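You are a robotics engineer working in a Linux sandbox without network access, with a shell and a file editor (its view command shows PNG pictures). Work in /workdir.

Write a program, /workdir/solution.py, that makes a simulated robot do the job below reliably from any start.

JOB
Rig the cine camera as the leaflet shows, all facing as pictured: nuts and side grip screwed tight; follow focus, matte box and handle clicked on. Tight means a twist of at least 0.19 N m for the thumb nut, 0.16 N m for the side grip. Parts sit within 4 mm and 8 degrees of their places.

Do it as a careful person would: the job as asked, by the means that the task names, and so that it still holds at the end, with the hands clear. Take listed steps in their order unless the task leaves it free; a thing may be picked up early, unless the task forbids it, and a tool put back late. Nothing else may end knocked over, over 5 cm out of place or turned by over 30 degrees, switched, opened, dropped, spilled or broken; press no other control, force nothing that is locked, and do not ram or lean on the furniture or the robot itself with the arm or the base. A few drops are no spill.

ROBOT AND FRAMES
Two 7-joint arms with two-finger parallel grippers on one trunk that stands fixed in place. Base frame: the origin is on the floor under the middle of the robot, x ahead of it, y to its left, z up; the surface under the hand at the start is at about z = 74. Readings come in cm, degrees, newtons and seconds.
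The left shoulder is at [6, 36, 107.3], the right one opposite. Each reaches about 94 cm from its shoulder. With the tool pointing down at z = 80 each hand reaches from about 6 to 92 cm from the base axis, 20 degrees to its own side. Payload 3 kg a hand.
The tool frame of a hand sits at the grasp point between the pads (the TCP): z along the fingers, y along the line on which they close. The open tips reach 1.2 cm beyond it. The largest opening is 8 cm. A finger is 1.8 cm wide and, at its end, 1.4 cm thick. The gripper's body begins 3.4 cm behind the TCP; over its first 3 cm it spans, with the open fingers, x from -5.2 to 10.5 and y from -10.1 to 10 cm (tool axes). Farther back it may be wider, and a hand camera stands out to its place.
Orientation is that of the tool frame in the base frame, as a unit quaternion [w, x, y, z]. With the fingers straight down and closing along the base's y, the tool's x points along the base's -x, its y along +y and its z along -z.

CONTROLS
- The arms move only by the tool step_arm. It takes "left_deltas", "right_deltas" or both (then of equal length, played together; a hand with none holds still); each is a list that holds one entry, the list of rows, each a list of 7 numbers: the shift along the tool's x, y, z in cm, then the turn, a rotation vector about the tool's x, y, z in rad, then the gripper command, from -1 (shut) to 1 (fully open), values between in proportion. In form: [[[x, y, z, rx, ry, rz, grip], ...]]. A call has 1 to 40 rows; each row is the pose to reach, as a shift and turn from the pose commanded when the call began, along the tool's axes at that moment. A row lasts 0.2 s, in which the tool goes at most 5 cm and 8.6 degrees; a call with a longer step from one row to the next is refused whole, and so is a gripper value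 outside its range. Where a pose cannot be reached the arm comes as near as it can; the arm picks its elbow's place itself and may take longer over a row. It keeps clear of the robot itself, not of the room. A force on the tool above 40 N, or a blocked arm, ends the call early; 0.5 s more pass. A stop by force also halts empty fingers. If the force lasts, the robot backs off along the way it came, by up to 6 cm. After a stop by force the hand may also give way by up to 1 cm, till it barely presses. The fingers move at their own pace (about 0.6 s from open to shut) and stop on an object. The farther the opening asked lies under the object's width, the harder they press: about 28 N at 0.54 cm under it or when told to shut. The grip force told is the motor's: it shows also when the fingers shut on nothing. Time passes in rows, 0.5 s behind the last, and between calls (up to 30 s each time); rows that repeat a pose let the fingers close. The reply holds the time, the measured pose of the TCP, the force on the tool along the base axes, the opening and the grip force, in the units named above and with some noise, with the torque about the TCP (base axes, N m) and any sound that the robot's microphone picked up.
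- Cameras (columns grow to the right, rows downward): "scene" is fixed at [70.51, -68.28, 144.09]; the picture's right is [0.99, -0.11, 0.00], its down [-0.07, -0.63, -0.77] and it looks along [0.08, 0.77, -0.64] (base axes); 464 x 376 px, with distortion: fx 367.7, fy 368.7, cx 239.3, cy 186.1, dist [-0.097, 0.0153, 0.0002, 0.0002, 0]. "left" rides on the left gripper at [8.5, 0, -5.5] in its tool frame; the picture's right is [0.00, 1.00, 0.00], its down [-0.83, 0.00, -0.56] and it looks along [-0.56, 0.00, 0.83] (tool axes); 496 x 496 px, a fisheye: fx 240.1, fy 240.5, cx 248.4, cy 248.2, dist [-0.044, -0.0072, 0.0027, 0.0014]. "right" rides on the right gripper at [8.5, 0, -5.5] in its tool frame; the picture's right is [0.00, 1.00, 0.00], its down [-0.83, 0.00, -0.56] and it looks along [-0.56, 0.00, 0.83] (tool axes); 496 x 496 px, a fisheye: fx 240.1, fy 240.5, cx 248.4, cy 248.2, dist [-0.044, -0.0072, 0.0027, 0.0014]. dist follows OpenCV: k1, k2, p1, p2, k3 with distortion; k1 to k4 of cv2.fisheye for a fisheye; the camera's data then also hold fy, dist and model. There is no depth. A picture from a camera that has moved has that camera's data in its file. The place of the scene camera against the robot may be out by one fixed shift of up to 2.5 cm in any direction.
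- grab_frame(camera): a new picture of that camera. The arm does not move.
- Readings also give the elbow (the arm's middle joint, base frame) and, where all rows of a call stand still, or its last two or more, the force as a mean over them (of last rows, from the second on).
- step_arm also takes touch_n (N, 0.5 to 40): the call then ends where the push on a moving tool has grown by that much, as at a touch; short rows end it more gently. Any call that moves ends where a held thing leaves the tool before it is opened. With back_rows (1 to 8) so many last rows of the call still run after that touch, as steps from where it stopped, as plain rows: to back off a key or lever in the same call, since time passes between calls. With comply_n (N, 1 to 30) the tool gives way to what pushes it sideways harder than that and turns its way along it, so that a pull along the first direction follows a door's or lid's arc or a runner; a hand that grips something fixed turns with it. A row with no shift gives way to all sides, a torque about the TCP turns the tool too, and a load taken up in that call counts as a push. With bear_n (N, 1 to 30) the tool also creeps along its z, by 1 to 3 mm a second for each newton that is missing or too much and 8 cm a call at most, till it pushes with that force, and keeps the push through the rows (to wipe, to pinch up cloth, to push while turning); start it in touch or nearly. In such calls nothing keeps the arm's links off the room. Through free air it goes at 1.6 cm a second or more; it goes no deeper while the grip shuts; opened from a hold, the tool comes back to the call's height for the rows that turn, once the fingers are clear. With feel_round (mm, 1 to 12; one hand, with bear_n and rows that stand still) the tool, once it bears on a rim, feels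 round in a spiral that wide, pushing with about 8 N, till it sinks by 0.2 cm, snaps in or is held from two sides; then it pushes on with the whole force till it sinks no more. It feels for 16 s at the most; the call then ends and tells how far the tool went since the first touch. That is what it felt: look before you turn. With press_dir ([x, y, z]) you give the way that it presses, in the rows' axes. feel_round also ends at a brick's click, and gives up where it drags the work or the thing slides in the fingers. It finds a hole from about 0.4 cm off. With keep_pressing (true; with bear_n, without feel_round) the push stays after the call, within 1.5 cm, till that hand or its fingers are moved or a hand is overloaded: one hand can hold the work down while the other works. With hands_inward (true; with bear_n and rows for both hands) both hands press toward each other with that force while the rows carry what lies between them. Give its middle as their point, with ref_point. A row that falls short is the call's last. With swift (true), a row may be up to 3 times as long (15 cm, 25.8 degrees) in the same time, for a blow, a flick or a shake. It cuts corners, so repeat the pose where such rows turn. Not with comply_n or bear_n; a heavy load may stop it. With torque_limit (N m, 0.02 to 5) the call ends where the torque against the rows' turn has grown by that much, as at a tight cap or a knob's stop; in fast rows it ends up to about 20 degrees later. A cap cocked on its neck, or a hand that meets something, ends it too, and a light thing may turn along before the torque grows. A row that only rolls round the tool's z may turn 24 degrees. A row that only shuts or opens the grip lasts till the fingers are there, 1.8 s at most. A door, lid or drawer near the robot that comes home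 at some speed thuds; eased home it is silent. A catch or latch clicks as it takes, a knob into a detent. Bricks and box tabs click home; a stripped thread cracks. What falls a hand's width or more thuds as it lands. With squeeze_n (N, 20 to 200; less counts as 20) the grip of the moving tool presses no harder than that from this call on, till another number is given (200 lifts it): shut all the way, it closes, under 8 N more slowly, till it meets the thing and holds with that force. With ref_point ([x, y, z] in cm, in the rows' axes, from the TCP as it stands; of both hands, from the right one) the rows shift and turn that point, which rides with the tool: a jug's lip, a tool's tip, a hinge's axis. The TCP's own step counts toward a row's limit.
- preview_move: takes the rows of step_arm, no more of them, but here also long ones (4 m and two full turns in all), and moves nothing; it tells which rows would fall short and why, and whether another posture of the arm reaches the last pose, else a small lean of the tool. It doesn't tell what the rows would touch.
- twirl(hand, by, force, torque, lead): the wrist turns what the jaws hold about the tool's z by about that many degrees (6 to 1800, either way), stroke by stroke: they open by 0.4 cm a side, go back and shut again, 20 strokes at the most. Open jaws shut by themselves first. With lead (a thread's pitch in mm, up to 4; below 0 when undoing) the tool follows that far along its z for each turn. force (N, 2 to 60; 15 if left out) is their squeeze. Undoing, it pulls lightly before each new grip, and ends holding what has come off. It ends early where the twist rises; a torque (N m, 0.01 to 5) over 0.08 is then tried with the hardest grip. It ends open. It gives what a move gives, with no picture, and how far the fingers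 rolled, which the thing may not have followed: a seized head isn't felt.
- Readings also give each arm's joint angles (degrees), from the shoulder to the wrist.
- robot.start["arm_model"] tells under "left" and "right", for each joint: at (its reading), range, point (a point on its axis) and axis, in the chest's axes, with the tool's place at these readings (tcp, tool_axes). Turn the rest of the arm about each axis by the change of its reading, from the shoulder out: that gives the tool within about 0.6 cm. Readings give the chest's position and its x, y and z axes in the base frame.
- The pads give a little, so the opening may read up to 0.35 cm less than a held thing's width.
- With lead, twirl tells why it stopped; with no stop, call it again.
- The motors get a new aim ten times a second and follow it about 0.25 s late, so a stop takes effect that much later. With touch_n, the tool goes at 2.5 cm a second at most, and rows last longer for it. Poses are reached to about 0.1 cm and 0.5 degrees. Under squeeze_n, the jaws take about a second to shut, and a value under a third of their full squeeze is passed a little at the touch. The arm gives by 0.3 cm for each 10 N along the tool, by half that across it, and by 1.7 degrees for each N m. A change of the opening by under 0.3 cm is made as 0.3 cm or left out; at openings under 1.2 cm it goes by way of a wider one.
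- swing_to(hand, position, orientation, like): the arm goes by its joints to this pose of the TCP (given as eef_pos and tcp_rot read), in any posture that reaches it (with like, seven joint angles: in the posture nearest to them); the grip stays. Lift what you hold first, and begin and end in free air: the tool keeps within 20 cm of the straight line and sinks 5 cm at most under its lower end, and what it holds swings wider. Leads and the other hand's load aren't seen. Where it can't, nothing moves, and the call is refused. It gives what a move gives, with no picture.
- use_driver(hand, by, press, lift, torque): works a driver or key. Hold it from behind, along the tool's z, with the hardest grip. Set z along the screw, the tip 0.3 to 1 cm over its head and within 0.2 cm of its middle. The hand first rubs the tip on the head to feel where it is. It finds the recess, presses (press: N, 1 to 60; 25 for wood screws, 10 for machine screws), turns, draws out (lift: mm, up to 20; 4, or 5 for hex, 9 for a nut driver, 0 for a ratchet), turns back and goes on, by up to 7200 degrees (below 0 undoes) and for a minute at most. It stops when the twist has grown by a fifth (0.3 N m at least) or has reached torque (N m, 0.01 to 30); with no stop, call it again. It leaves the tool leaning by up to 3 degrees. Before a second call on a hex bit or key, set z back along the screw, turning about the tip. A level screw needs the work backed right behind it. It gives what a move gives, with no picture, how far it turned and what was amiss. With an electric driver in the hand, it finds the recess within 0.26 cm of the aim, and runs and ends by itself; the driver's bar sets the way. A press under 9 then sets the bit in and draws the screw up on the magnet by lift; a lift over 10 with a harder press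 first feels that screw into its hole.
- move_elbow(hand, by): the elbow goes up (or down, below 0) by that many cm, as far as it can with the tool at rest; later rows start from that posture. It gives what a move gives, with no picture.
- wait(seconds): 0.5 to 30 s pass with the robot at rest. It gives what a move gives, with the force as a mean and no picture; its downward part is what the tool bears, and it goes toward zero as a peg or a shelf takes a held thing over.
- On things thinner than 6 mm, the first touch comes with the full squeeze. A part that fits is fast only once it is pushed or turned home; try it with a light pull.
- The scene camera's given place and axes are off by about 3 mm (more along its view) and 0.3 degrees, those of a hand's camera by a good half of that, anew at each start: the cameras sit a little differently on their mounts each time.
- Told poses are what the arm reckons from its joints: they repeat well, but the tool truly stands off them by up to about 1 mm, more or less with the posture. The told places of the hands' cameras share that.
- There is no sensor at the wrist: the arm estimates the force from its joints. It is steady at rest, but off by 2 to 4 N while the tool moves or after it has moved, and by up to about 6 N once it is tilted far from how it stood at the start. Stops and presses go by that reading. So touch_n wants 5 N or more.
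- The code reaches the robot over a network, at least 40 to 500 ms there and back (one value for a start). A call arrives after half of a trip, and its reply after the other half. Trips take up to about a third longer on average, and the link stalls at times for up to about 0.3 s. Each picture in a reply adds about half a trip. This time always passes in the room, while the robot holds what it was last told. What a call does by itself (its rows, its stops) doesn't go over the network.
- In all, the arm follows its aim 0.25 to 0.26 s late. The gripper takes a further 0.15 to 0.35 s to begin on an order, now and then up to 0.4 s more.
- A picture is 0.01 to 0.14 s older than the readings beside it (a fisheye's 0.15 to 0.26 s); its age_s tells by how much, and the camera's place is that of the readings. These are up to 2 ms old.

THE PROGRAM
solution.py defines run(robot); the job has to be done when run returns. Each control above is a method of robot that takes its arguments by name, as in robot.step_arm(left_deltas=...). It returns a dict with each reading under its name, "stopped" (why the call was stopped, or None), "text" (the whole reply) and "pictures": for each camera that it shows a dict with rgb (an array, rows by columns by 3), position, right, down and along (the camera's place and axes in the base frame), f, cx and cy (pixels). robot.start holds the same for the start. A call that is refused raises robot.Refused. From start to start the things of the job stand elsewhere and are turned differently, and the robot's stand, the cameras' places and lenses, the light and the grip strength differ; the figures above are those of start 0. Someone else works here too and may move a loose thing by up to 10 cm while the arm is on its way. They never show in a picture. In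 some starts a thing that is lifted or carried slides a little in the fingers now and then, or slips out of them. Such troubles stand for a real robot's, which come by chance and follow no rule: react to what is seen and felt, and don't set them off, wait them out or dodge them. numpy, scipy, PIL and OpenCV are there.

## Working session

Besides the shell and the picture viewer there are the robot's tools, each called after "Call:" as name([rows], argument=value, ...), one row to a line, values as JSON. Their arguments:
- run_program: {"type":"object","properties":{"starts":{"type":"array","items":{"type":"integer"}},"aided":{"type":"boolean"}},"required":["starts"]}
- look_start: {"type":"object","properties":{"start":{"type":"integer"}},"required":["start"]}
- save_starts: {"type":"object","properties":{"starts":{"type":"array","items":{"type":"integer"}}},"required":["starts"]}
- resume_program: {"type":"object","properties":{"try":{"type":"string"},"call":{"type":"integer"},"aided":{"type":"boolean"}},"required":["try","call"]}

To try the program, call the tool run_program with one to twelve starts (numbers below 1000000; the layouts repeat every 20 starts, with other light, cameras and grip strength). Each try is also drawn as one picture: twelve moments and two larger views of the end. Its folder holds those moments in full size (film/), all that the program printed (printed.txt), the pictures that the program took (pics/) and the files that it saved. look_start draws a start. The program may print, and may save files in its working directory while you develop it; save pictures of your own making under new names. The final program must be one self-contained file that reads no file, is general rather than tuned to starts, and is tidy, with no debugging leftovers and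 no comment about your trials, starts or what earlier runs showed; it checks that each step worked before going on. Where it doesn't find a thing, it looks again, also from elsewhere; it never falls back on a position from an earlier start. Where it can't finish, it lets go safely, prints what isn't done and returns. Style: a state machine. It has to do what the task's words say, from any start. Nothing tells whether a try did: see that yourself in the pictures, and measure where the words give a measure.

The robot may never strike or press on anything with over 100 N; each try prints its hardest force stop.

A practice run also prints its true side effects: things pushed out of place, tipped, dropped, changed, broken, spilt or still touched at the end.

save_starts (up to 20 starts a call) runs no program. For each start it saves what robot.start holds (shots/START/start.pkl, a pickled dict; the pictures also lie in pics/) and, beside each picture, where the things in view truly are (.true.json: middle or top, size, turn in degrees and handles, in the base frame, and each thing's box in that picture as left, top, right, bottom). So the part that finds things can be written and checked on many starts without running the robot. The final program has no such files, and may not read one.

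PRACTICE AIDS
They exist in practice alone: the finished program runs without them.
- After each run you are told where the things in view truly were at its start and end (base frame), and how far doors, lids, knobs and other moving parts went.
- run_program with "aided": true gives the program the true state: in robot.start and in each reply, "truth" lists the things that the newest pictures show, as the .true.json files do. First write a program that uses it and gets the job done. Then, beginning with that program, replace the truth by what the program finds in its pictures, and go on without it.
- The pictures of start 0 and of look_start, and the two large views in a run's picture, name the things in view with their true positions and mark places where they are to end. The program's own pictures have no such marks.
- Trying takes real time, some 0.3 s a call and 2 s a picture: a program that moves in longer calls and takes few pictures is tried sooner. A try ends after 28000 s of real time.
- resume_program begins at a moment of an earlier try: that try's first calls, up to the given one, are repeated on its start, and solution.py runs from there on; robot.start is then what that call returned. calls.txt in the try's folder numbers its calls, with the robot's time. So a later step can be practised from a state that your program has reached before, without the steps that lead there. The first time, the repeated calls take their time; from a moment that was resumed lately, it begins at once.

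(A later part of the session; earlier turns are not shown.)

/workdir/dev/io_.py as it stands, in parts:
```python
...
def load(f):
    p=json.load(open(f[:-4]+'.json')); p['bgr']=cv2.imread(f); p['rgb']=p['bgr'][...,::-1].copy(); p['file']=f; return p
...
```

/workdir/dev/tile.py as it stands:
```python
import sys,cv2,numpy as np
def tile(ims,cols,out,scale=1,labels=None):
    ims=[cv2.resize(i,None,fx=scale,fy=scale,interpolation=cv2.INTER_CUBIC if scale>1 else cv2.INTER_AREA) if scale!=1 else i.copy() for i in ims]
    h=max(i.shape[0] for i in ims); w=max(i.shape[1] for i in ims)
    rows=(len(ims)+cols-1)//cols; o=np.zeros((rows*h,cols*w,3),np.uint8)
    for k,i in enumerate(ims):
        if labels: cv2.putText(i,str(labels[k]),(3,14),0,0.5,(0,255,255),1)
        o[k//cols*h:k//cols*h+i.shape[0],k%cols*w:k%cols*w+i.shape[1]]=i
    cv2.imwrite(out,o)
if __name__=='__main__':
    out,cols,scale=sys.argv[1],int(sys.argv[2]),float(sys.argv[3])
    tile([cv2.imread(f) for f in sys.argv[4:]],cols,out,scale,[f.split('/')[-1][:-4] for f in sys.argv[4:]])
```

```bash
cd /workdir; cat src/20_models.py src/30_view.py
```

```text
# ---------------------------------------------------------------- the parts
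# All parts share the rig's axes: the lens looks along -x, the side grip is at -y.

BLACK, SLATE, GREY, WHITE, STEEL, RED, BLUE, ORANGE, TEAL, WOOD, HOLE, GLASS, SCREEN, FINGER, GROUND = range(15)
BOTH = (-1, 1)
SKIN = 1 / 100


def rod_base():
    solids = [box(-10.5, 13.38, -4.97, 4.97, 0.25, 0.98, SLATE),
              box(9.37, 12.5, -9.08, -4.97, 0.25, 0.98, SLATE),
              rod("z", 10.96, -7.5, 0.98, 2.2, 0.3, STEEL, 12),
              box(-2.1, 7.01, -5.38, 5.38, 0.98, 3.97, BLACK),
              box(8.25, 12.98, -3.96, 3.96, 0.98, 3.97, BLACK)]
    for s in BOTH:
        solids += [rod("x", s * 3.0, 2.58, -13.02, -2.1, 0.73, STEEL, 16),
                   rod("x", s * 3.0, 2.58, 7.01, 8.25, 0.73, STEEL, 16),
                   rod("z", 4.83, s * 4.2, 3.97, 13.05, 0.29, STEEL, 12),
                   box(-1.63, 6.53, s * 2.85, s * 3.2, 3.97, 4.4, BLACK),
                   box(8.63, 12.6, s * 2.8, s * 3.14, 3.97, 5.37, BLUE)]
        solids += [rod("x", s * 3.0, 2.58, x - 0.15, x + 0.15, 1.0, RED, 16) for x in (-10.99, -8.55, -5.97, -3.52)]
    solids += [box(-1.95, -1.63, -3.2, 3.2, 3.97, 4.4, BLACK), box(6.53, 6.85, -3.2, 3.2, 3.97, 4.4, BLACK),
               box(8.27, 8.63, -3.14, 3.14, 3.97, 5.37, BLUE), box(12.6, 12.96, -3.14, 3.14, 3.97, 5.37, BLUE)]
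    return solids


def follow_focus():
    return [box(-0.88, 0.88, -4.62, 4.58, 1.55, 2.35, BLACK),
            box(-0.88, 0.88, 3.8, 4.58, 0, 1.55, BLACK),
            box(-0.88, 0.88, -2.2, 2.2, 0, 1.55, BLACK),
            box(-0.88, 0.88, -4.62, -3.8, 0, 1.55, BLACK),
            box(-1.35, 1.35, -5.97, -4.62, 0, 4.52, BLACK),
            rod("y", 0, 2.61, -6.41, -5.97, 2.09, WHITE),
            rod("y", 0, 2.61, -7.7, -6.41, 1.57, BLACK),
            rod("y", 0, 2.61, -7.75, -7.7, 0.8, RED),
            rod("x", -3.55, 4.2, -0.41, 0.41, 1.05, BLUE),
            box(-0.46, 0.46, -4.62, -3.6, 2.35, 4.37, BLACK)]


def cine_camera():
    return [box(-4.0, 4.0, -2.73, 2.73, 0, 6.98, WHITE),
            rod("x", 0, 3.73, -8.35, -4.0, 2.39, BLACK), rod("x", 0, 3.73, -8.73, -8.35, 2.4, RED),
            rod("x", 0, 3.73, -9.35, -8.73, 2.39, BLACK), rod("y", -2.0, 2.45, -2.81, -2.73, 0.44, RED, 12)]


def matte_box():
    solids = [box(-0.91, 2.65, -4.39, 4.39, 2.3, 2.63, BLACK),
              prism("z", [(-0.91, -4.39), (-2.5, -5.47), (-2.5, 5.47), (-0.91, 4.39)], 2.3, 2.63, BLACK),
              box(-2.5, -0.91, -5.18, 5.18, 10.36, 10.6, BLACK),
              box(-2.33, -1.89, -4.45, 4.45, 10.6, 10.64, WHITE),
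              box(0.01, 1.75, -2.2, 2.2, 0, 2.3, BLACK)]
    for s in BOTH:
        solids += [box(-0.91, 2.65, s * 3.84, s * 4.39, 2.63, 10.6, BLACK),
                   prism("z", [(-0.91, s * 4.39), (-2.5, s * 5.47), (-2.52, s * 5.3), (-0.91, s * 4.03)],
                         2.63, 10.36, BLACK),
                   box(0.01, 1.75, s * 3.83, s * 4.59, 0, 2.3, BLACK)]
        solids += [box(x0, x1, s * 3.26, s * 3.84, 2.63, 10.6, BLACK)
                   for x0, x1 in ((-0.91, -0.32), (0.29, 1.47), (2.09, 2.65))]
    return solids


def filter_frame(paint):
    return [box(-0.3, 0.3, -3.79, 3.79, 0, 0.95, paint), box(-0.3, 0.3, -3.79, 3.79, 7.02, 7.97, paint),
            box(-0.3, 0.3, -3.79, -2.97, 0.95, 7.02, paint), box(-0.3, 0.3, 2.97, 3.79, 0.95, 7.02, paint),
            box(-0.3, 0.3, -1.27, 1.27, 7.97, 10.39, paint), box(-1 / 10, 1 / 10, -2.97, 2.97, 0.95, 7.02, GLASS)]


def battery():
    return [box(-1.88, 1.88, -2.68, 2.68, 0, 5.05, BLACK), box(-1.88, 1.88, -2.68, 2.68, 5.05, 7.15, BLUE)]


def top_plate():
    solids = [box(-3.49, 3.49, -5.29, 5.29, 0, 0.77, SLATE),
              box(1.6, 2.6, -0.5, 0.5, 0.77, 1.7, STEEL), box(-2.7, -1.71, 3.5, 4.5, 0.77, 1.7, STEEL)]
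    return solids + [rod("z", 2.1, s * 4.2, 0.77, 0.77 + SKIN, 0.36, HOLE, 12) for s in BOTH]


def cage_post():
    return [rod("z", 0, 0, 0, 7.19, 0.78, RED), rod("z", 0, 0, 7.19, 7.19 + SKIN, 0.38, HOLE, 12)]


def thumb_nut():
    return [rod("z", 0, 0, 0, 0.41, 0.7, STEEL), rod("z", 0, 0, 0.41, 1.45, 1.25, WHITE),
            rod("z", 0, 0, 1.45, 1.45 + SKIN, 0.33, HOLE, 12)]


def side_grip():
    return [rod("z", 0, 0, 0, 1.47, 1.28, STEEL),
            lathe("z", 0, 0, [(1.47, 1.29), (2.9, 1.52), (7.0, 1.53), (8.55, 1.33), (8.8, 1.07)], WOOD)]


def microphone():
    return [box(-1.09, 1.09, -1.09, 1.09, 0, 1.99, BLACK), rod("x", 0, 2.8, -0.88, 2.9, 0.95, GREY),
            lathe("x", 0, 2.8, [(-3.65, 0.85), (-3.33, 1.14), (-0.88, 1.14)], BLACK)]


def top_handle():
    return [box(-1.09, 1.09, -1.09, 1.09, 0, 3.28, BLACK), box(-1.66, 1.52, -1.03, 1.03, 3.28, 4.98, BLACK),
            box(-6.87, -1.66, -1.08, 1.08, 3.28, 4.98, WOOD), box(-7.39, -6.87, -1.03, 1.03, 3.28, 4.98, BLACK),
            box(-0.5, 0.5, -0.5, 0.5, 4.98, 5.92, STEEL)]


def field_monitor():
    return [box(-1.1, 1.1, -1.1, 1.1, 0, 1.66, BLACK), box(-0.78, 0.78, -4.36, 4.36, 1.66, 7.15, BLACK),
            box(0.78, 0.78 + SKIN, -3.88, 3.88, 3.19, 6.66, SCREEN)]


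def finger(side):
    """One finger, with its gripping face at y = 0."""
    def bent(outline, half, paint):
        return prism("x", [(side * y, z) for y, z in outline], -half, half, paint)

    return [bent([(0.03, 1.19), (0.89, 1.19), (0.89, -0.49), (0.03, -0.49)], 0.93, BLACK),
            bent([(0.89, 1.19), (1.39, 1.19), (1.39, -0.49), (0.89, -0.49)], 0.95, FINGER),
            bent([(0.89, -0.49), (1.39, -0.49), (2.64, -2.55), (1.86, -2.55)], 1.02, FINGER),
            bent([(1.0, -2.55), (2.64, -2.55), (2.64, -3.4), (1.0, -3.4)], 1.02, FINGER)]


def palm():
    """The gripper's body, wrist and camera in the tool frame."""
    def ring(half_x, half_y, z):
        return [(-half_x, -half_y, z), (half_x, -half_y, z), (half_x, half_y, z), (-half_x, half_y, z)]

    return [Solid([ring(1.8, 9.9, -3.4), ring(2.1, 10.2, -4.5), ring(3.0, 10.2, -11.2)], FINGER),
            box(-5.3, -3.0, -1.8, 1.8, -8.4, -4.4, FINGER),
            prism("y", [(8.9, -5.0), (10.7, -6.5), (9.4, -8.6), (3.0, -10.4), (3.0, -9.0)], -1.4, 1.4, FINGER),
            rod("z", 0, 0, -30, -11.2, 4.7, FINGER, 8),
            prism("z", [(4, 0), (8.5, 4.5), (4.5, 9.3), (0, 4)], -16, -11.3, FINGER)]


PALM = Shape(palm(), 0.4)
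FINGERS = [Shape(finger(side), 0.15) for side in BOTH]


def gripper(tool, opening):
    """The hand as (shape, pose) pairs."""
    return [(PALM, tool)] + [(shape, tool @ pose((0, side * opening / 2, 0))) for side, shape in zip(BOTH, FINGERS)]


# ---------------------------------------------------------------- pictures

class View:
    """One picture with its camera.  `place` has the columns right, down, along."""

    def __init__(self, picture):
        self.place = pose(picture["position"], Rotation.from_matrix(
            np.array([picture["right"], picture["down"], picture["along"]], float).T).as_matrix())
        self.focal = np.array([picture["f"], picture.get("fy", picture["f"])])
        self.middle = np.array([picture["cx"], picture["cy"]])
        self.dist = np.asarray(picture["dist"], float)
        self.rgb = np.asarray(picture["rgb"], np.float32)

    def bend(self, angle):
        a2, k = angle * angle, self.dist
        return 1 + a2 * (k[0] + a2 * (k[1] + a2 * (k[2] + a2 * k[3])))

    def project(self, points):
        c = (points - self.place[:3, 3]) @ self.place[:3, :3]
        off = np.hypot(c[..., 0], c[..., 1]) + 1e-9
        angle = np.arctan2(off, c[..., 2])
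        return c[..., :2] * (angle * self.bend(np.minimum(angle, 1.3)) / off)[..., None] * self.focal + self.middle

    def rays(self, pixels):
        flat = (pixels - self.middle) / self.focal
        off = np.hypot(flat[..., 0], flat[..., 1]) + 1e-9
        angle = off
        for _ in range(6):
            angle = off / self.bend(np.minimum(angle, 1.3))
        c = np.concatenate([flat * (np.sin(angle) / off)[..., None], np.cos(angle)[..., None]], -1)
        return c @ self.place[:3, :3].T

    def shows(self, pixels, margin=0):
        return np.linalg.norm(pixels - self.middle, axis=-1) < 238 - margin

    def sample(self, image, pixels):
        grid = pixels.reshape(-1, pixels.shape[-2], 2).astype(np.float32)
        out = cv2.remap(image, grid[..., 0], grid[..., 1], cv2.INTER_LINEAR, borderMode=cv2.BORDER_REPLICATE)
        return out.reshape(pixels.shape[:-1] + image.shape[2:])


class Outline:
    """The edge points of a body that a view shows, and the paint on either side of each."""

    def __init__(self, view, shape, place, others, most=500):
        eye = view.place[:3, 3]
        sight = shape.points - apply(inverse(place), eye)
        facing = np.einsum("nkj,nj->nk", shape.faces, sight) < 0
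        rim = facing[:, 0] != facing[:, 1]
        across = np.linalg.norm(np.cross(unit(sight), shape.tangents), axis=1)
        index = np.flatnonzero((rim | (shape.sharp & facing[:, 0])) & (across > 0.2))
        if len(index) > 3 * most:
            index = index[np.linspace(0, len(index) - 1, 3 * most).astype(int)]
        points = apply(place, shape.points[index])
        pixels = view.project(points)
        along = unit(view.project(points + 0.01 * shape.tangents[index] @ place[:3, :3].T) - pixels)
        normals = along[:, ::-1] * [1, -1]
        rays = view.rays(np.concatenate([pixels, pixels - 1.3 * normals, pixels + 1.3 * normals]))
        depth, body, part, normal, paint = (
            a.reshape(3, len(index), *a.shape[1:]) for a in cast([(shape, place)] + others, eye, rays))
        own = (body == 0) & (part == shape.owner[index])
        distance = np.linalg.norm(points - eye, axis=1)
        depth = np.minimum(depth, 1e3)
        bent = (normal[1] * normal[2]).sum(1) < 0.8
        stepped = (np.abs(depth[1] - depth[2]) > 0.6) & ((body[1] != body[2]) | (part[1] != part[2]))
        keep = view.shows(pixels, 4) & (depth[0] > distance - 0.06) & (own[1] | own[2]) \
            & ((paint[1] != paint[2]) | bent | stepped) & ~((body[1:] > 0) & (depth[1:] < distance - 0.3)).any(0)
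        keep = np.flatnonzero(keep)
        if len(keep) > most:
            keep = keep[np.linspace(0, len(keep) - 1, most).astype(int)]
        self.index, self.points = index[keep], shape.points[index[keep]]
        self.pixels, self.normals = pixels[keep], normals[keep]
        self.paints = np.where(paint[1:, keep] < 0, GROUND, paint[1:, keep]).T
```

```bash
cd /workdir; cat src/50_arm.py; cat dev/e4.py; cat dev/lib.py dev/truth.py dev/io_.py
```

```text
# ---------------------------------------------------------------- the arms

class Kinematics:
    """One arm's joints, from the model that the robot gives at the start."""

    def __init__(self, model, chest):
        self.zero = np.radians(model["at"])
        self.limits = np.radians(model["range"])
        self.points = np.array(model["point"], float) + chest
        self.axes = unit(model["axis"])
        self.tool = pose(np.array(model["tcp"]) + chest,
                         Rotation.from_matrix(np.array(model["tool_axes"], float).T).as_matrix())

    def forward(self, joints):
        """The tool's pose, and each joint's point and axis."""
        turns = Rotation.from_rotvec(self.axes * (joints - self.zero)[:, None]).as_matrix()
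        rot, at, points, axes = np.eye(3), np.zeros(3), [], []
        for step, point, axis in zip(turns, self.points, self.axes):
            points.append(rot @ point + at)
            axes.append(rot @ axis)
            rot = rot @ step
            at = points[-1] - rot @ point
        return pose(at, rot) @ self.tool, np.array(points), np.array(axes)

    def solve(self, target, joints, rounds=12):
        """Joint angles for the target by small steps from `joints`, or None."""
        for _ in range(rounds):
            tool, points, axes = self.forward(joints)
            error = twist_between(tool, target) * [1, 1, 1, 30, 30, 30]
            if np.abs(error).max() < 0.1:
                return joints
            jacobian = np.vstack([np.cross(axes, tool[:3, 3] - points).T, 30 * axes.T])
            step = jacobian.T @ np.linalg.solve(jacobian @ jacobian.T + np.eye(6), error)
            joints = joints + step * min(1, 0.4 / np.abs(step).max())
        return None

    def slack(self, joints):
        """Degrees left to the nearest joint limit; a stretched elbow counts as one."""
        room = np.minimum(joints - self.limits[:, 0], self.limits[:, 1] - joints)
        return min(np.degrees(room.min()), np.degrees(joints[3]) - 38)

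    def follow(self, poses, joints, margin=7):
        """The joint angles along a path, or None where it can't be followed."""
        margin = min(margin, self.slack(joints) - 1)
        track = []
        for target in poses:
            joints = self.solve(target, joints)
            if joints is None or self.slack(joints) < margin:
                return None
            track.append(joints)
        return track

    def balls(self, joints):
        """Centres of balls that cover the arm from the shoulder to the wrist."""
        tool, points, _ = self.forward(joints)
        chain = [points[0], points[3], points[4], apply(tool, (0, 0, -22))]
        return np.vstack([np.linspace(a, b, n) for a, b, n in zip(chain, chain[1:], (5, 7, 3))])


def between(start, end, spin=None, step=3.0, degrees=7.0):
    """Evenly spaced poses up to `end`.  `spin` is the turn about the vertical on the way."""
    spin = spin_between(start, end) if spin is None else spin
    lean = Rotation.from_matrix(turn("z", -spin) @ end[:3, :3] @ start[:3, :3].T).as_rotvec()
    way = end[:3, 3] - start[:3, 3]
    count = int(max(1, np.ceil(np.linalg.norm(way) / step),
                    np.ceil((abs(spin) + np.degrees(np.linalg.norm(lean))) / degrees)))
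    return [pose(start[:3, 3] + share * way,
                 turn("z", share * spin) @ Rotation.from_rotvec(share * lean).as_matrix() @ start[:3, :3])
            for share in np.arange(1, count + 1) / count]


def spin_between(start, end):
    _, _, z, w = Rotation.from_matrix(end[:3, :3] @ start[:3, :3].T).as_quat()
    return wrap(2 * np.degrees(np.arctan2(z, w)))


class Link:
    """The robot, with its newest readings."""

    def __init__(self, robot):
        self.robot, self.reading = robot, robot.start

    def call(self, control, **arguments):
        reply = getattr(self.robot, control)(**arguments)
        if "left_eef_pos" in reply:
            self.reading = reply
        return reply


class Hand:
    LENS = np.radians(34.2)
    MOUNT = pose((8.5, 0, -5.5), np.array([[0, -np.cos(LENS), -np.sin(LENS)], [1, 0, 0],
                                           [0, -np.sin(LENS), np.cos(LENS)]]))

    def __init__(self, link, side):
        self.link, self.side = link, side
        self.arm = Kinematics(link.reading["arm_model"][side], link.reading["chest position"])
        self.aim = self.tool
        self.asked = 8.0
        self.mount = self.MOUNT
        self.load = None

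    def read(self, name):
        return self.link.reading[f"{self.side}_{name}"]

    @property
    def tool(self):
        w, x, y, z = self.read("tcp_rot")
        return pose(self.read("eef_pos"), Rotation.from_quat([x, y, z, w]).as_matrix())

    @property
    def joints(self):
        return np.radians(self.read("joint angles"))

    @property
    def opening(self):
        return self.read("grip_width")

    @property
    def force(self):
        return np.array(self.read("wrist_force"))

    def play(self, poses, **options):
        """Send the poses as rows, and keep track of the pose that the arm aims at."""
        for first in range(0, len(poses), 40):
            chunk = poses[first:first + 40]
            steps = [inverse(self.aim) @ p for p in chunk]
            rows = [[*map(float, s[:3, 3]), *map(float, Rotation.from_matrix(s[:3, :3]).as_rotvec()),
                     self.asked / 4 - 1] for s in steps]
            reply = self.link.call("step_arm", **{f"{self.side}_deltas": [rows]}, **options)
            distance, angle = gap_between(self.tool, chunk[-1])
            astray = reply["stopped"] or distance > 0.15 or angle > 0.7
            self.aim = self.tool if astray else chunk[-1]
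            if reply["stopped"] or distance > 1.5:
                break
        return reply

    def glide(self, target, step=3.0, degrees=7.0, **options):
        return self.play(between(self.aim, target, None, step, degrees), **options)

    def settle(self, target, step=1.5):
        """Go to a pose nearby and come to rest there."""
        for _ in range(3):
            self.play(between(self.aim, target, None, step) + [target])
            if self.aim is target:
                break

    def open_to(self, width, **options):
        self.asked = float(np.clip(width, 0, 8))
        return self.play([self.aim], **options)

    def look(self):
        return self.view(self.link.call("grab_frame", camera=self.side)["pictures"][self.side])

    def view(self, picture):
        view = View(picture)
        view.tool = pose(self.tool[:3, 3], view.place[:3, :3] @ self.MOUNT[:3, :3].T)
        view.place = view.tool @ self.mount
        view.hand, view.opening = self, self.opening
        return view


def say(tag,H,r=None):
    r=r or H.link.reading
    extra=[l for l in r['text'].split('\n') if not l.startswith(('left','right','chest','t:'))]
    print(tag,np.round(H.tool[:3,3],2),'F',H.force,'T',H.read('ft_torque'),'w',H.opening,H.read('gripper_force'),r['stopped'],extra)
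def top(at,yaw,tilt=0): return pose(at,turn('z',yaw)@turn('y',-tilt)@DOWN)
def tr(H,name):
    H.look(); r=H.link.reading
    return [(t['centre'],t['yaw'],t['tilt']) for t in r.get('truth',[]) if t['name']==name]
def run(robot):
    link=Link(robot); L=Hand(link,'left'); A=Hand(link,'right')
    r=robot.grab_frame(camera='left'); print(r.keys(), r['text'])
    L.glide(top((50,40,108),0))
    B=pose((53.77,-4.42,74),turn('z',82.4))
    g=top(apply(B,(0.8,0,3.97+0.08+1.2)),82.4)
    A.glide(shifted(g,[0,0,14])); A.open_to(7.6); A.settle(shifted(g,[0,0,0.5])); A.settle(g); say('at',A)
    A.open_to(0); link.call('wait',seconds=1); say('closed',A)
    A.glide(shifted(g,[0,0,2]),0.3); link.call('wait',seconds=1); say('lifted',A); print(tr(A,'rod base'))
    g2=top((52,-4,g[2,3]+2),82.4+90); 
    A.glide(g2,1,4); link.call('wait',seconds=1); say('turned',A); print(tr(A,'rod base'))
    g3=top((52,-4,g[2,3]+2),270); 
    A.glide(g3,1,4); link.call('wait',seconds=1); say('turned',A); print(tr(A,'rod base'))
    A.glide(shifted(A.aim,[0,0,-2]),0.3); say('down',A); A.open_to(7.6); A.glide(shifted(A.aim,[0,0,14])); print(tr(A,'rod base'))
import glob,json,sys,pickle,time
sys.path.insert(0,'/workdir/dev')
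import io_, views
from tile import tile
for _f in sorted(glob.glob('/workdir/src/*.py')):
    exec(compile(open(_f).read(),_f,'exec'))
def overlay(v,bodies,c,span,w=450,g=0.6,others=(),col=(0,255,0)):
    p=dict(position=v.place[:3,3],right=v.place[:3,0],down=v.place[:3,1],along=v.place[:3,2],f=v.focal[0],fy=v.focal[1],cx=v.middle[0],cy=v.middle[1],dist=v.dist,model='fisheye',bgr=np.clip(v.rgb[...,::-1],0,255).astype(np.uint8))
    im,q=views.vcam(p,c,span,w); im=views.gam(im,g)
    for i,(s,T) in enumerate(bodies):
        o=Outline(v,s,T,[b for j,b in enumerate(bodies) if j!=i]+list(others),most=1500)
        for u in io_.project(q,apply(T,o.points)):
            if np.abs(u).max()<2000: cv2.circle(im,(int(u[0]*8),int(u[1]*8)),6,col,-1,cv2.LINE_AA,3)
    return im
exec(open('/workdir/dev/truth.py').read())
def truth_of(i):
    th=[]
    for c in ['scene','left','right']:
        for t in json.load(open(f'/workdir/shots/{i}/pics/000_{c}.true.json'))['things']:
            t.pop('box',None)
            if t not in th: th.append(t)
    return true_poses(th)
# dev only: poses from the practice truth
TRUE_NAMES={'rod base':'base','cine camera':'camera','orange filter frame':'orange','teal filter frame':'teal','brick battery':'battery','top plate':'plate','cage post':'post','camera microphone':'mic','field monitor':'monitor','follow focus':'focus','matte box':'matte','thumb nut':'nut','side grip':'grip','top handle':'handle'}
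TRUE_CENTRE={'base':(0.15,-1.8,6.5),'camera':(-2.68,-0.03,3.5),'orange':(0,0,5.2),'teal':(0,0,5.2),'battery':(0,0,3.6),'plate':(0,0,0.9),'post':(0,0,3.6),'mic':(-0.15,0,2.0),'monitor':(0,0,3.6),'focus':(0,-1.6,2.63),'matte':(0.05,0,5.3),'nut':(0,0,0.75),'grip':(0,0,4.4),'handle':(-2.93,0,3.0)}
def true_poses(things):
    out=[]
    for t in things:
        k=TRUE_NAMES.get(t['name'])
        if k: out.append((k,pose(t['centre'],turn('z',t['yaw']))@pose(-np.array(TRUE_CENTRE[k])),t['tilt']))
    return out
import json,glob,sys
sys.path.insert(0,'/workdir/dev')
from base import *
from tile import tile
def load(f):
    p=json.load(open(f[:-4]+'.json')); p['bgr']=cv2.imread(f); p['rgb']=p['bgr'][...,::-1].copy(); p['file']=f; return p
def pics(run,cam='*'):
    return [load(f) for f in sorted(glob.glob(f'/workdir/runs/{run}*/pics/*_{cam}.png')) if not f.split('/')[-1].startswith('000')]
def pin(p,look=None,up=None,f=500,w=500,h=500):
    """virtual pinhole view"""
    o=np.array(p['position'])
    z=unit(np.asarray(look)-o) if look is not None else np.array(p['along'])
    up=np.array(p['down']) if up is None else np.asarray(up,float)
    x=unit(np.cross(z,up)); y=np.cross(z,x)
    u,v=np.meshgrid((np.arange(w)-w/2)/f,(np.arange(h)-h/2)/f)
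    X=o+z+u[...,None]*x+v[...,None]*y
    m=project(p,X).astype(np.float32)
    return cv2.remap(p['bgr'],m[...,0],m[...,1],cv2.INTER_LANCZOS4)
```

```bash
cd /workdir; cat dev/mfit.py dev/views.py dev/tile.py dev/base.py; ls v | head -100; ls runs/006_start14 runs/004_start14 | head -40
```

```text
# model fitting: float literals in a model function are parameters (tied by value)
from lib import *
import re
SRC='/workdir/src/20_models.py'
def getsrc(name):
    s=open(SRC).read(); m=re.search(r'def %s\(.*?\n\n\n'%name,s,re.S); return m.group(0)
NUM=re.compile(r'(?<![\w.])\d+\.\d+')
class PM:
    def __init__(s,name,args=()):
        s.name=name; s.args=args; s.src=getsrc(name); s.keys=sorted(set(NUM.findall(s.src)),key=float); s.v0=np.array([float(k) for k in s.keys]); s.v=s.v0.copy()
        s.code=compile(NUM.sub(lambda m:'_p[%d]'%s.keys.index(m.group(0)),s.src),'m','exec')
    def solids(s,v):
        g=dict(globals()); g['_p']=v; exec(s.code,g); return g[s.name](*s.args)
    def build(s):
        s.shape=Shape(s.solids(s.v),0.15); c0=s.shape.corners; D=[]
        for i in range(len(s.v)):
            v=s.v.copy(); v[i]+=1e-3; D.append((np.vstack([x.corners for x in s.solids(v)])-c0)/1e-3)
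        s.D=np.array(D)
    def dpts(s,idx):
        e=s.shape.ends[idx]; f=s.shape.share[idx]; return s.D[:,e[:,0]]*(1-f)+s.D[:,e[:,1]]*f
    def text(s): return NUM.sub(lambda m:'%.2f'%s.v[s.keys.index(m.group(0))],s.src)
S=np.arange(-8,8.01,0.25)
def measure(v,o,sig):
    if not hasattr(v,'g'): v.g=v.rgb
    t=o.normals[:,::-1]*[-1,1]
    pr=sum(v.sample(v.g,o.pixels[:,None]+S[None,:,None]*o.normals[:,None]+k*t[:,None]) for k in (-1.5,-.5,.5,1.5))/4
    g=np.linalg.norm(pr[:,4:]-pr[:,:-4],axis=2)/(2*np.sqrt(pr[:,24:41].mean((1,2))+4))[:,None]; s=S[2:-2]
    g=cv2.GaussianBlur(g,(5,1),1.2)
    sc=np.where((g>=np.roll(g,1,1))&(g>=np.roll(g,-1,1)),np.minimum(g,1.5+0.2*g),0)*np.exp(-.5*(s/sig)**2)
    k=np.clip(sc.argmax(1),1,len(s)-2); n=np.arange(len(k))
    a,b,c=g[n,k-1],g[n,k],g[n,k+1]; d=s[k]+0.25*np.clip(.5*(a-c)/np.minimum(a-2*b+c,-1e-6),-1,1)
    w=np.clip((b-0.25)/1.0,0,1)/(1+(d/(0.5*sig))**2)**2
    return d,w
def jac(v,X,n):
    u=v.project(X); return np.stack([((v.project(X+e*1e-3)-u)*n).sum(1)/1e-3 for e in np.eye(3)],1)
def bundle(objs,V,hand,sigs,free=None,mount=None,shape_sd=0.25,verbose=True,extra=lambda v:[]):
    """objs: list of dict(pm,T,sd(6)); V views; hand: index of mount per view"""
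    pms=list({id(o['pm']):o['pm'] for o in objs}.values())
    nv=len(V); idx={}; n=0
    for pm in pms: idx[id(pm)]=n; n+=len(pm.v)
    for o in objs: o['i']=n; n+=6; o.setdefault('T0',o['T'].copy())
    im=n; n+=12; iv=n; n+=6*nv
    for v in V:
        if not hasattr(v,'p0'): v.p0=v.place.copy(); v.dv=np.zeros(6)
    mount=np.zeros((2,6)) if mount is None else mount
    for sig in sigs:
        for pm in pms: pm.build()
        H=np.zeros((n,n)); b=np.zeros(n); st=[]
        for k,v in enumerate(V):
            v.place=v.p0@nudged(np.eye(4),mount[hand[k]]+v.dv)
            for o in objs:
                c=apply(o['T'],o['pm'].shape.centre); d=c-v.place[:3,3]
                if np.linalg.norm(d)>32 or unit(d)@v.place[:3,2]<0.55: continue
                ol=Outline(v,o['pm'].shape,o['T'],[(q['pm'].shape,q['T']) for q in objs if q is not o]+extra(v),most=700)
                if len(ol.index)<10: continue
                d,w=measure(v,ol,sig); X=apply(o['T'],ol.points); G=jac(v,X,ol.normals); w=w/0.6**2
                st.append((np.sum(w*d*d),w.sum()))
                Jp=np.einsum('pnj,nj->np',o['pm'].dpts(ol.index),G@o['T'][:3,:3])
                Jo=np.c_[G,np.cross(X-o['T'][:3,3],G)]
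                Gc=G@v.place[:3,:3]; Xc=apply(inverse(v.place),X); Jc=-np.c_[Gc,np.cross(Xc,Gc)]
                J=np.c_[Jp,Jo,Jc,Jc]; i0=idx[id(o['pm'])]
                I=np.r_[i0+np.arange(Jp.shape[1]),o['i']+np.arange(6),im+6*hand[k]+np.arange(6),iv+6*k+np.arange(6)]
                H[np.ix_(I,I)]+=J.T@(J*w[:,None])*0.1; b[I]+=J.T@(w*d)*0.1
        def prior(i,x,sd):
            I=i+np.arange(len(x)); H[I,I]+=1/np.square(sd); b[I]-=x/np.square(sd)
        for pm in pms: prior(idx[id(pm)],pm.v-pm.v0,shape_sd if (free is None or pm.name in free) else 1e-4)
        for o in objs: prior(o['i'],twist_between(o['T0'],o['T']),np.array(o['sd']))
        for h in (0,1): prior(im+6*h,mount[h],np.array([.2,.2,.2,.004,.004,.004]))
        for k,v in enumerate(V): prior(iv+6*k,v.dv,np.array([.05,.05,.05,.002,.002,.002]))
        x=np.linalg.solve(H,b); sd=np.sqrt(np.diag(np.linalg.inv(H)))
        for pm in pms: i=idx[id(pm)]; pm.v+=x[i:i+len(pm.v)]; pm.sd=sd[i:i+len(pm.v)]
        for o in objs: o['T']=nudged(o['T'],x[o['i']:o['i']+6])
        mount+=x[im:iv].reshape(2,6)
        for k,v in enumerate(V): v.dv+=x[iv+6*k:iv+6*k+6]; v.place=v.p0@nudged(np.eye(4),mount[hand[k]]+v.dv)
        st=np.array(st).sum(0)
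        if verbose: print(sig,'rms %.2f w %.0f'%(np.sqrt(st[0]/st[1]),st[1]),flush=True)
    for pm in pms: pm.build()
    return mount
def report(pm): print(pm.name,' '.join('%s>%.2f%s'%(k,v,'?' if s>0.04 else '') for k,v,s in zip(pm.keys,pm.v,pm.sd)))
from io_ import *
def best(P,c,n,maxang=38,maxd=30):
    out=[]
    for k,p in enumerate(P):
        v=np.asarray(c)-p['position']; d=np.linalg.norm(v); a=np.degrees(np.arccos(v@p['along']/d))
        if a<maxang and d<maxd: out.append((d*(1+(a/40)**2),k,v/d))
    out.sort(key=lambda t:t[0]); sel=[]
    for s,k,v in out:
        if all(v@w<np.cos(np.radians(22)) for _,w in sel): sel.append((k,v))
    return [k for k,_ in sel[:n]]
def vcam(p,c,span,w=450,h=None):
    h=h or w
    o=np.array(p['position']); z=unit(np.asarray(c)-o); up=np.array([0,0,1.]) if abs(z[2])<0.97 else np.array(p['down'])
    x=unit(np.cross(z,up)); y=np.cross(z,x); f=w*np.linalg.norm(np.asarray(c)-o)/span
    u,v=np.meshgrid((np.arange(w)-w/2)/f,(np.arange(h)-h/2)/f)
    m=project(p,o+z+u[...,None]*x+v[...,None]*y).astype(np.float32)
    im=cv2.remap(p['bgr'],m[...,0],m[...,1],cv2.INTER_CUBIC)
    q=dict(position=o,right=x,down=y,along=z,f=f,fy=f,cx=w/2,cy=h/2,dist=[0]*5,model='radial')
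    return im,q
def gam(im,g=0.65): return ((im/255.)**g*255).astype(np.uint8)
def sheet(P,c,span,out,n=6,w=450,cols=3,g=0.65,ks=None,**kw):
    ks=ks or best(P,c,n,**kw); tile([gam(vcam(P[k],c,span,w)[0],g) for k in ks],cols,out,labels=ks); return ks
def tri(P,c,span,ks,pts,org,yaw,w=450,cols=3,k0=0):
    Q=[vcam(P[k],c,span,w)[1] for k in ks]
    for name,obs in pts.items():
        A=np.zeros((3,3)); b=np.zeros(3); L=[]
        for u,v in obs:
            j=int(v//w)*cols+int(u//w)-k0; q=Q[j]; d=rays(q,(u%w,v%w)); M=np.eye(3)-np.outer(d,d); A+=M; b+=M@q['position']; L.append((M,q['position']))
        X=np.linalg.solve(A,b); e=max(np.linalg.norm(M@(X-o)) for M,o in L)
        print('%-14s'%name,np.round((X-org)@Rz(yaw),2),'e%.2f'%e)
import sys,cv2,numpy as np
def tile(ims,cols,out,scale=1,labels=None):
    ims=[cv2.resize(i,None,fx=scale,fy=scale,interpolation=cv2.INTER_CUBIC if scale>1 else cv2.INTER_AREA) if scale!=1 else i.copy() for i in ims]
    h=max(i.shape[0] for i in ims); w=max(i.shape[1] for i in ims)
    rows=(len(ims)+cols-1)//cols; o=np.zeros((rows*h,cols*w,3),np.uint8)
    for k,i in enumerate(ims):
        if labels: cv2.putText(i,str(labels[k]),(3,14),0,0.5,(0,255,255),1)
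        o[k//cols*h:k//cols*h+i.shape[0],k%cols*w:k%cols*w+i.shape[1]]=i
    cv2.imwrite(out,o)
if __name__=='__main__':
    out,cols,scale=sys.argv[1],int(sys.argv[2]),float(sys.argv[3])
    tile([cv2.imread(f) for f in sys.argv[4:]],cols,out,scale,[f.split('/')[-1][:-4] for f in sys.argv[4:]])
import numpy as np, cv2, pickle
from scipy.spatial.transform import Rotation as Rot
def unit(v):
    v=np.asarray(v,float); return v/np.linalg.norm(v)
def q2R(q): return Rot.from_quat([q[1],q[2],q[3],q[0]]).as_matrix()
def R2q(R):
    x,y,z,w=Rot.from_matrix(R).as_quat(); return [float(w),float(x),float(y),float(z)]
def Rz(d): return Rot.from_euler('z',d,degrees=True).as_matrix()
def Ry(d): return Rot.from_euler('y',d,degrees=True).as_matrix()
def Rx(d): return Rot.from_euler('x',d,degrees=True).as_matrix()
DOWN=np.diag([-1.,1,-1])
def camR(p): return np.array([p['right'],p['down'],p['along']],float)
def project(p,X):
    X=np.asarray(X,float); c=(X-np.asarray(p['position']))@camR(p).T
    d=p['dist']
    if p['model']=='fisheye':
        r=np.hypot(c[...,0],c[...,1])+1e-12; t=np.arctan2(r,c[...,2]); t2=t*t
        s=t*(1+t2*(d[0]+t2*(d[1]+t2*(d[2]+t2*d[3]))))/r
        x,y=c[...,0]*s,c[...,1]*s
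    else:
        a,b=c[...,0]/c[...,2],c[...,1]/c[...,2]; r2=a*a+b*b
        k=1+r2*(d[0]+r2*(d[1]+r2*d[4]))
        x=a*k+2*d[2]*a*b+d[3]*(r2+2*a*a); y=b*k+d[2]*(r2+2*b*b)+2*d[3]*a*b
    return np.stack([p['f']*x+p['cx'],p['fy']*y+p['cy']],-1)
def rays(p,uv):
    uv=np.asarray(uv,float); x=(uv[...,0]-p['cx'])/p['f']; y=(uv[...,1]-p['cy'])/p['fy']; d=p['dist']
    if p['model']=='fisheye':
        rd=np.hypot(x,y)+1e-12; t=rd.copy()
        for _ in range(10):
            t2=t*t; t=rd/(1+t2*(d[0]+t2*(d[1]+t2*(d[2]+t2*d[3]))))
        c=np.stack([np.sin(t)*x/rd,np.sin(t)*y/rd,np.cos(t)],-1)
    else:
        a,b=x.copy(),y.copy()
        for _ in range(10):
            r2=a*a+b*b; k=1+r2*(d[0]+r2*(d[1]+r2*d[4])); a=x/k; b=y/k
        c=np.stack([a,b,np.ones_like(a)],-1); c/=np.linalg.norm(c,axis=-1,keepdims=True)
    return c@camR(p)
def onz(p,uv,z):
    r=rays(p,uv); o=np.asarray(p['position']); return o+r*((z-o[2])/r[...,2])[...,None]
def start(i): return pickle.load(open(f'/workdir/shots/{i}/start.pkl','rb'))
a.png
b.png
c.png
l0.png
l1.png
l2.png
sc0.png
sc12.png
sc18.png
sc6.png
runs/004_start14:
calls.txt
film
film.png
pics
printed.txt
solution.py

runs/006_start14:
calls.txt
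film
film.png
pics
printed.txt
solution.py
```

View /workdir/start0/pics/000_scene.png

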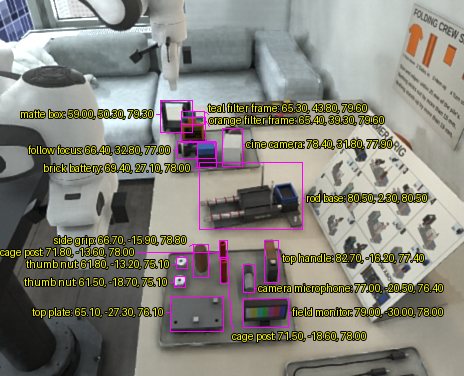

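View /workdir/shots/14/pics/000_left.png

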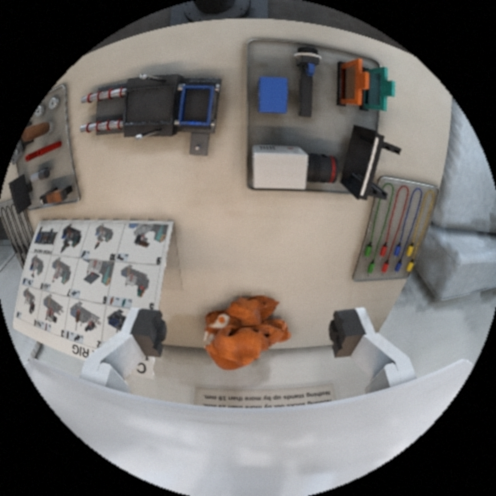

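View /workdir/shots/14/pics/000_right.png

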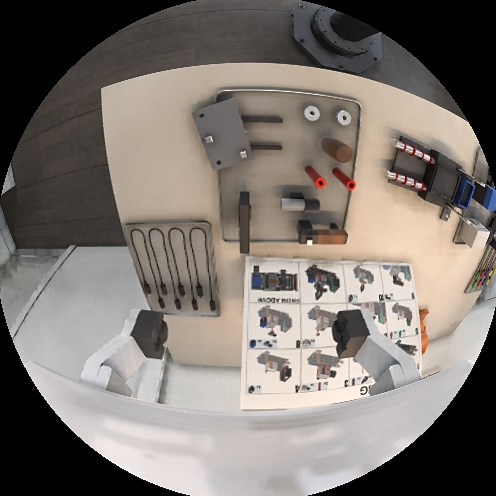

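```bash
cd /workdir; python3 -c "
import json
d=json.load(open('shots/14/pics/000_scene.true.json'))
print(d.keys())
for t in d['things']: print(t)
"; cat runs/006_start14/printed.txt; cat runs/006_start14/calls.txt | cut -c1-200
```

```text
dict_keys(['time_s', 'things'])
{'name': 'rod base', 'centre': [55.6, -4.5, 80.5], 'size': [26.5, 14.5, 13.1], 'yaw': 82.0, 'tilt': 0, 'foot_top_z': [74.0, 87.1], 'box': [220, 133, 308, 204]}
{'name': 'cine camera', 'centre': [65.5, 21.3, 77.9], 'size': [13.4, 5.6, 7.0], 'yaw': -90.0, 'tilt': 0, 'foot_top_z': [74.4, 81.4], 'box': [180, 96, 225, 130]}
{'name': 'orange filter frame', 'centre': [50.0, 29.5, 79.6], 'size': [0.6, 7.6, 10.4], 'yaw': -90.0, 'tilt': 0, 'foot_top_z': [74.4, 84.8], 'box': [149, 126, 166, 157]}
{'name': 'teal filter frame', 'centre': [50.0, 34.0, 79.6], 'size': [0.6, 7.6, 10.4], 'yaw': -90.0, 'tilt': 0, 'foot_top_z': [74.4, 84.8], 'box': [136, 122, 154, 152]}
{'name': 'brick battery', 'centre': [54.0, 17.2, 78.0], 'size': [3.8, 5.4, 7.2], 'yaw': -90.0, 'tilt': 0, 'foot_top_z': [74.4, 81.6], 'box': [189, 131, 210, 159]}
{'name': 'top plate', 'centre': [50.5, -46.3, 76.0], 'size': [7.0, 10.6, 1.8], 'yaw': -73.0, 'tilt': 2, 'foot_top_z': [75.0, 77.1], 'box': [379, 214, 404, 252]}
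{'name': 'cage post', 'centre': [56.5, -27.0, 78.0], 'size': [1.6, 1.6, 7.2], 'yaw': -90.0, 'tilt': 0, 'foot_top_z': [74.4, 81.6], 'box': [333, 183, 345, 195]}
{'name': 'cage post', 'centre': [56.5, -32.0, 78.0], 'size': [1.6, 1.6, 7.2], 'yaw': -90.0, 'tilt': 0, 'foot_top_z': [74.4, 81.6], 'box': [348, 189, 360, 200]}
{'name': 'camera microphone', 'centre': [62.0, -33.6, 76.4], 'size': [6.6, 2.3, 4.0], 'yaw': -90.0, 'tilt': 0, 'foot_top_z': [74.4, 78.3], 'box': [353, 174, 375, 189]}
{'name': 'field monitor', 'centre': [64.5, -43.0, 78.0], 'size': [2.2, 8.8, 7.2], 'yaw': -90.0, 'tilt': 0, 'foot_top_z': [74.4, 81.6], 'box': [387, 167, 405, 199]}
{'name': 'follow focus', 'centre': [50.9, 23.0, 77.0], 'size': [4.2, 12.3, 5.3], 'yaw': -90.0, 'tilt': 0, 'foot_top_z': [74.4, 79.6], 'box': [167, 132, 191, 169]}
{'name': 'matte box', 'centre': [63.0, 33.2, 79.7], 'size': [5.2, 11.0, 10.6], 'yaw': 83.0, 'tilt': 0, 'foot_top_z': [74.4, 85.0], 'box': [147, 83, 182, 124]}
{'name': 'thumb nut', 'centre': [46.5, -27.0, 75.1], 'size': [2.5, 2.5, 1.5], 'yaw': 90.0, 'tilt': 0, 'foot_top_z': [74.4, 75.9], 'box': [322, 217, 331, 226]}
{'name': 'thumb nut', 'centre': [46.5, -32.5, 75.1], 'size': [2.5, 2.5, 1.5], 'yaw': 90.0, 'tilt': 0, 'foot_top_z': [74.4, 75.9], 'box': [339, 224, 349, 233]}
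{'name': 'side grip', 'centre': [51.5, -29.5, 78.8], 'size': [3.1, 3.1, 8.8], 'yaw': 90.0, 'tilt': 0, 'foot_top_z': [74.4, 83.2], 'box': [334, 199, 351, 214]}
{'name': 'top handle', 'centre': [67.5, -29.0, 77.4], 'size': [9.1, 2.2, 6.0], 'yaw': -90.0, 'tilt': 0, 'foot_top_z': [74.4, 80.4], 'box': [340, 150, 372, 171]}
dict_keys(['stopped', 'text', 'taken', 'truth', 'pictures']) taken
at [53.86 -3.65 79.24] F [-0.1 -0.2  0.5] T [0.05, -0.07, 0.16] w 7.6 0.1 None []
closed [53.88 -3.65 79.25] F [-0.2  0.1  0.7] T [0.11, 0.45, 0.18] w 6.49 30.1 None []
lifted [53.88 -3.7  81.24] F [ -1.5  -2.5 -17. ] T [0.01, -0.09, 0.11] w 6.49 29.6 None []
[([55.7, -4.1, 82.5], 83.0, 9)]
turned [51.99 -4.02 81.3 ] F [  2.    1.5 -15. ] T [0.14, -0.07, -0.12] w 6.49 30.1 None []
[([52.5, -2.2, 82.5], 172.0, 9)]
turned [51.99 -4.02 81.24] F [-0.5 -0.1 -0.4] T [0.04, -0.09, 0.17] w 0.0 22.4 None []
[([52.7, -2.2, 80.5], -171.0, 0)]
down [51.93 -4.03 79.22] F [ 0.2  0.  -0.3] T [0.01, -0.19, 0.13] w 0.0 21.5 None []
[([52.6, -2.0, 94.0], -170.0, 3)]
1 0.1 s grab_frame
2 3.0 s step_arm
3 6.4 s step_arm
4 7.7 s step_arm
5 10.3 s step_arm
6 11.4 s step_arm
7 13.3 s step_arm
8 14.9 s wait
9 16.9 s step_arm
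10 18.5 s wait
11 18.6 s grab_frame
12 23.9 s step_arm
13 25.5 s wait
14 25.7 s grab_frame
15 27.8 s step_arm
16 29.4 s wait
17 29.5 s grab_frame
18 31.6 s step_arm
19 37.2 s step_arm
20 39.7 s step_arm
21 39.8 s grab_frame
```

```bash
cd /workdir; python3 dev/tile.py v/a.png 5 0.62 $(for i in 0 1 2 3 4 5 6 7 8 9 10 11 12 13 14 15 16 17 18 19; do echo shots/$i/pics/000_left.png; done)
```

```text
(no output)
```

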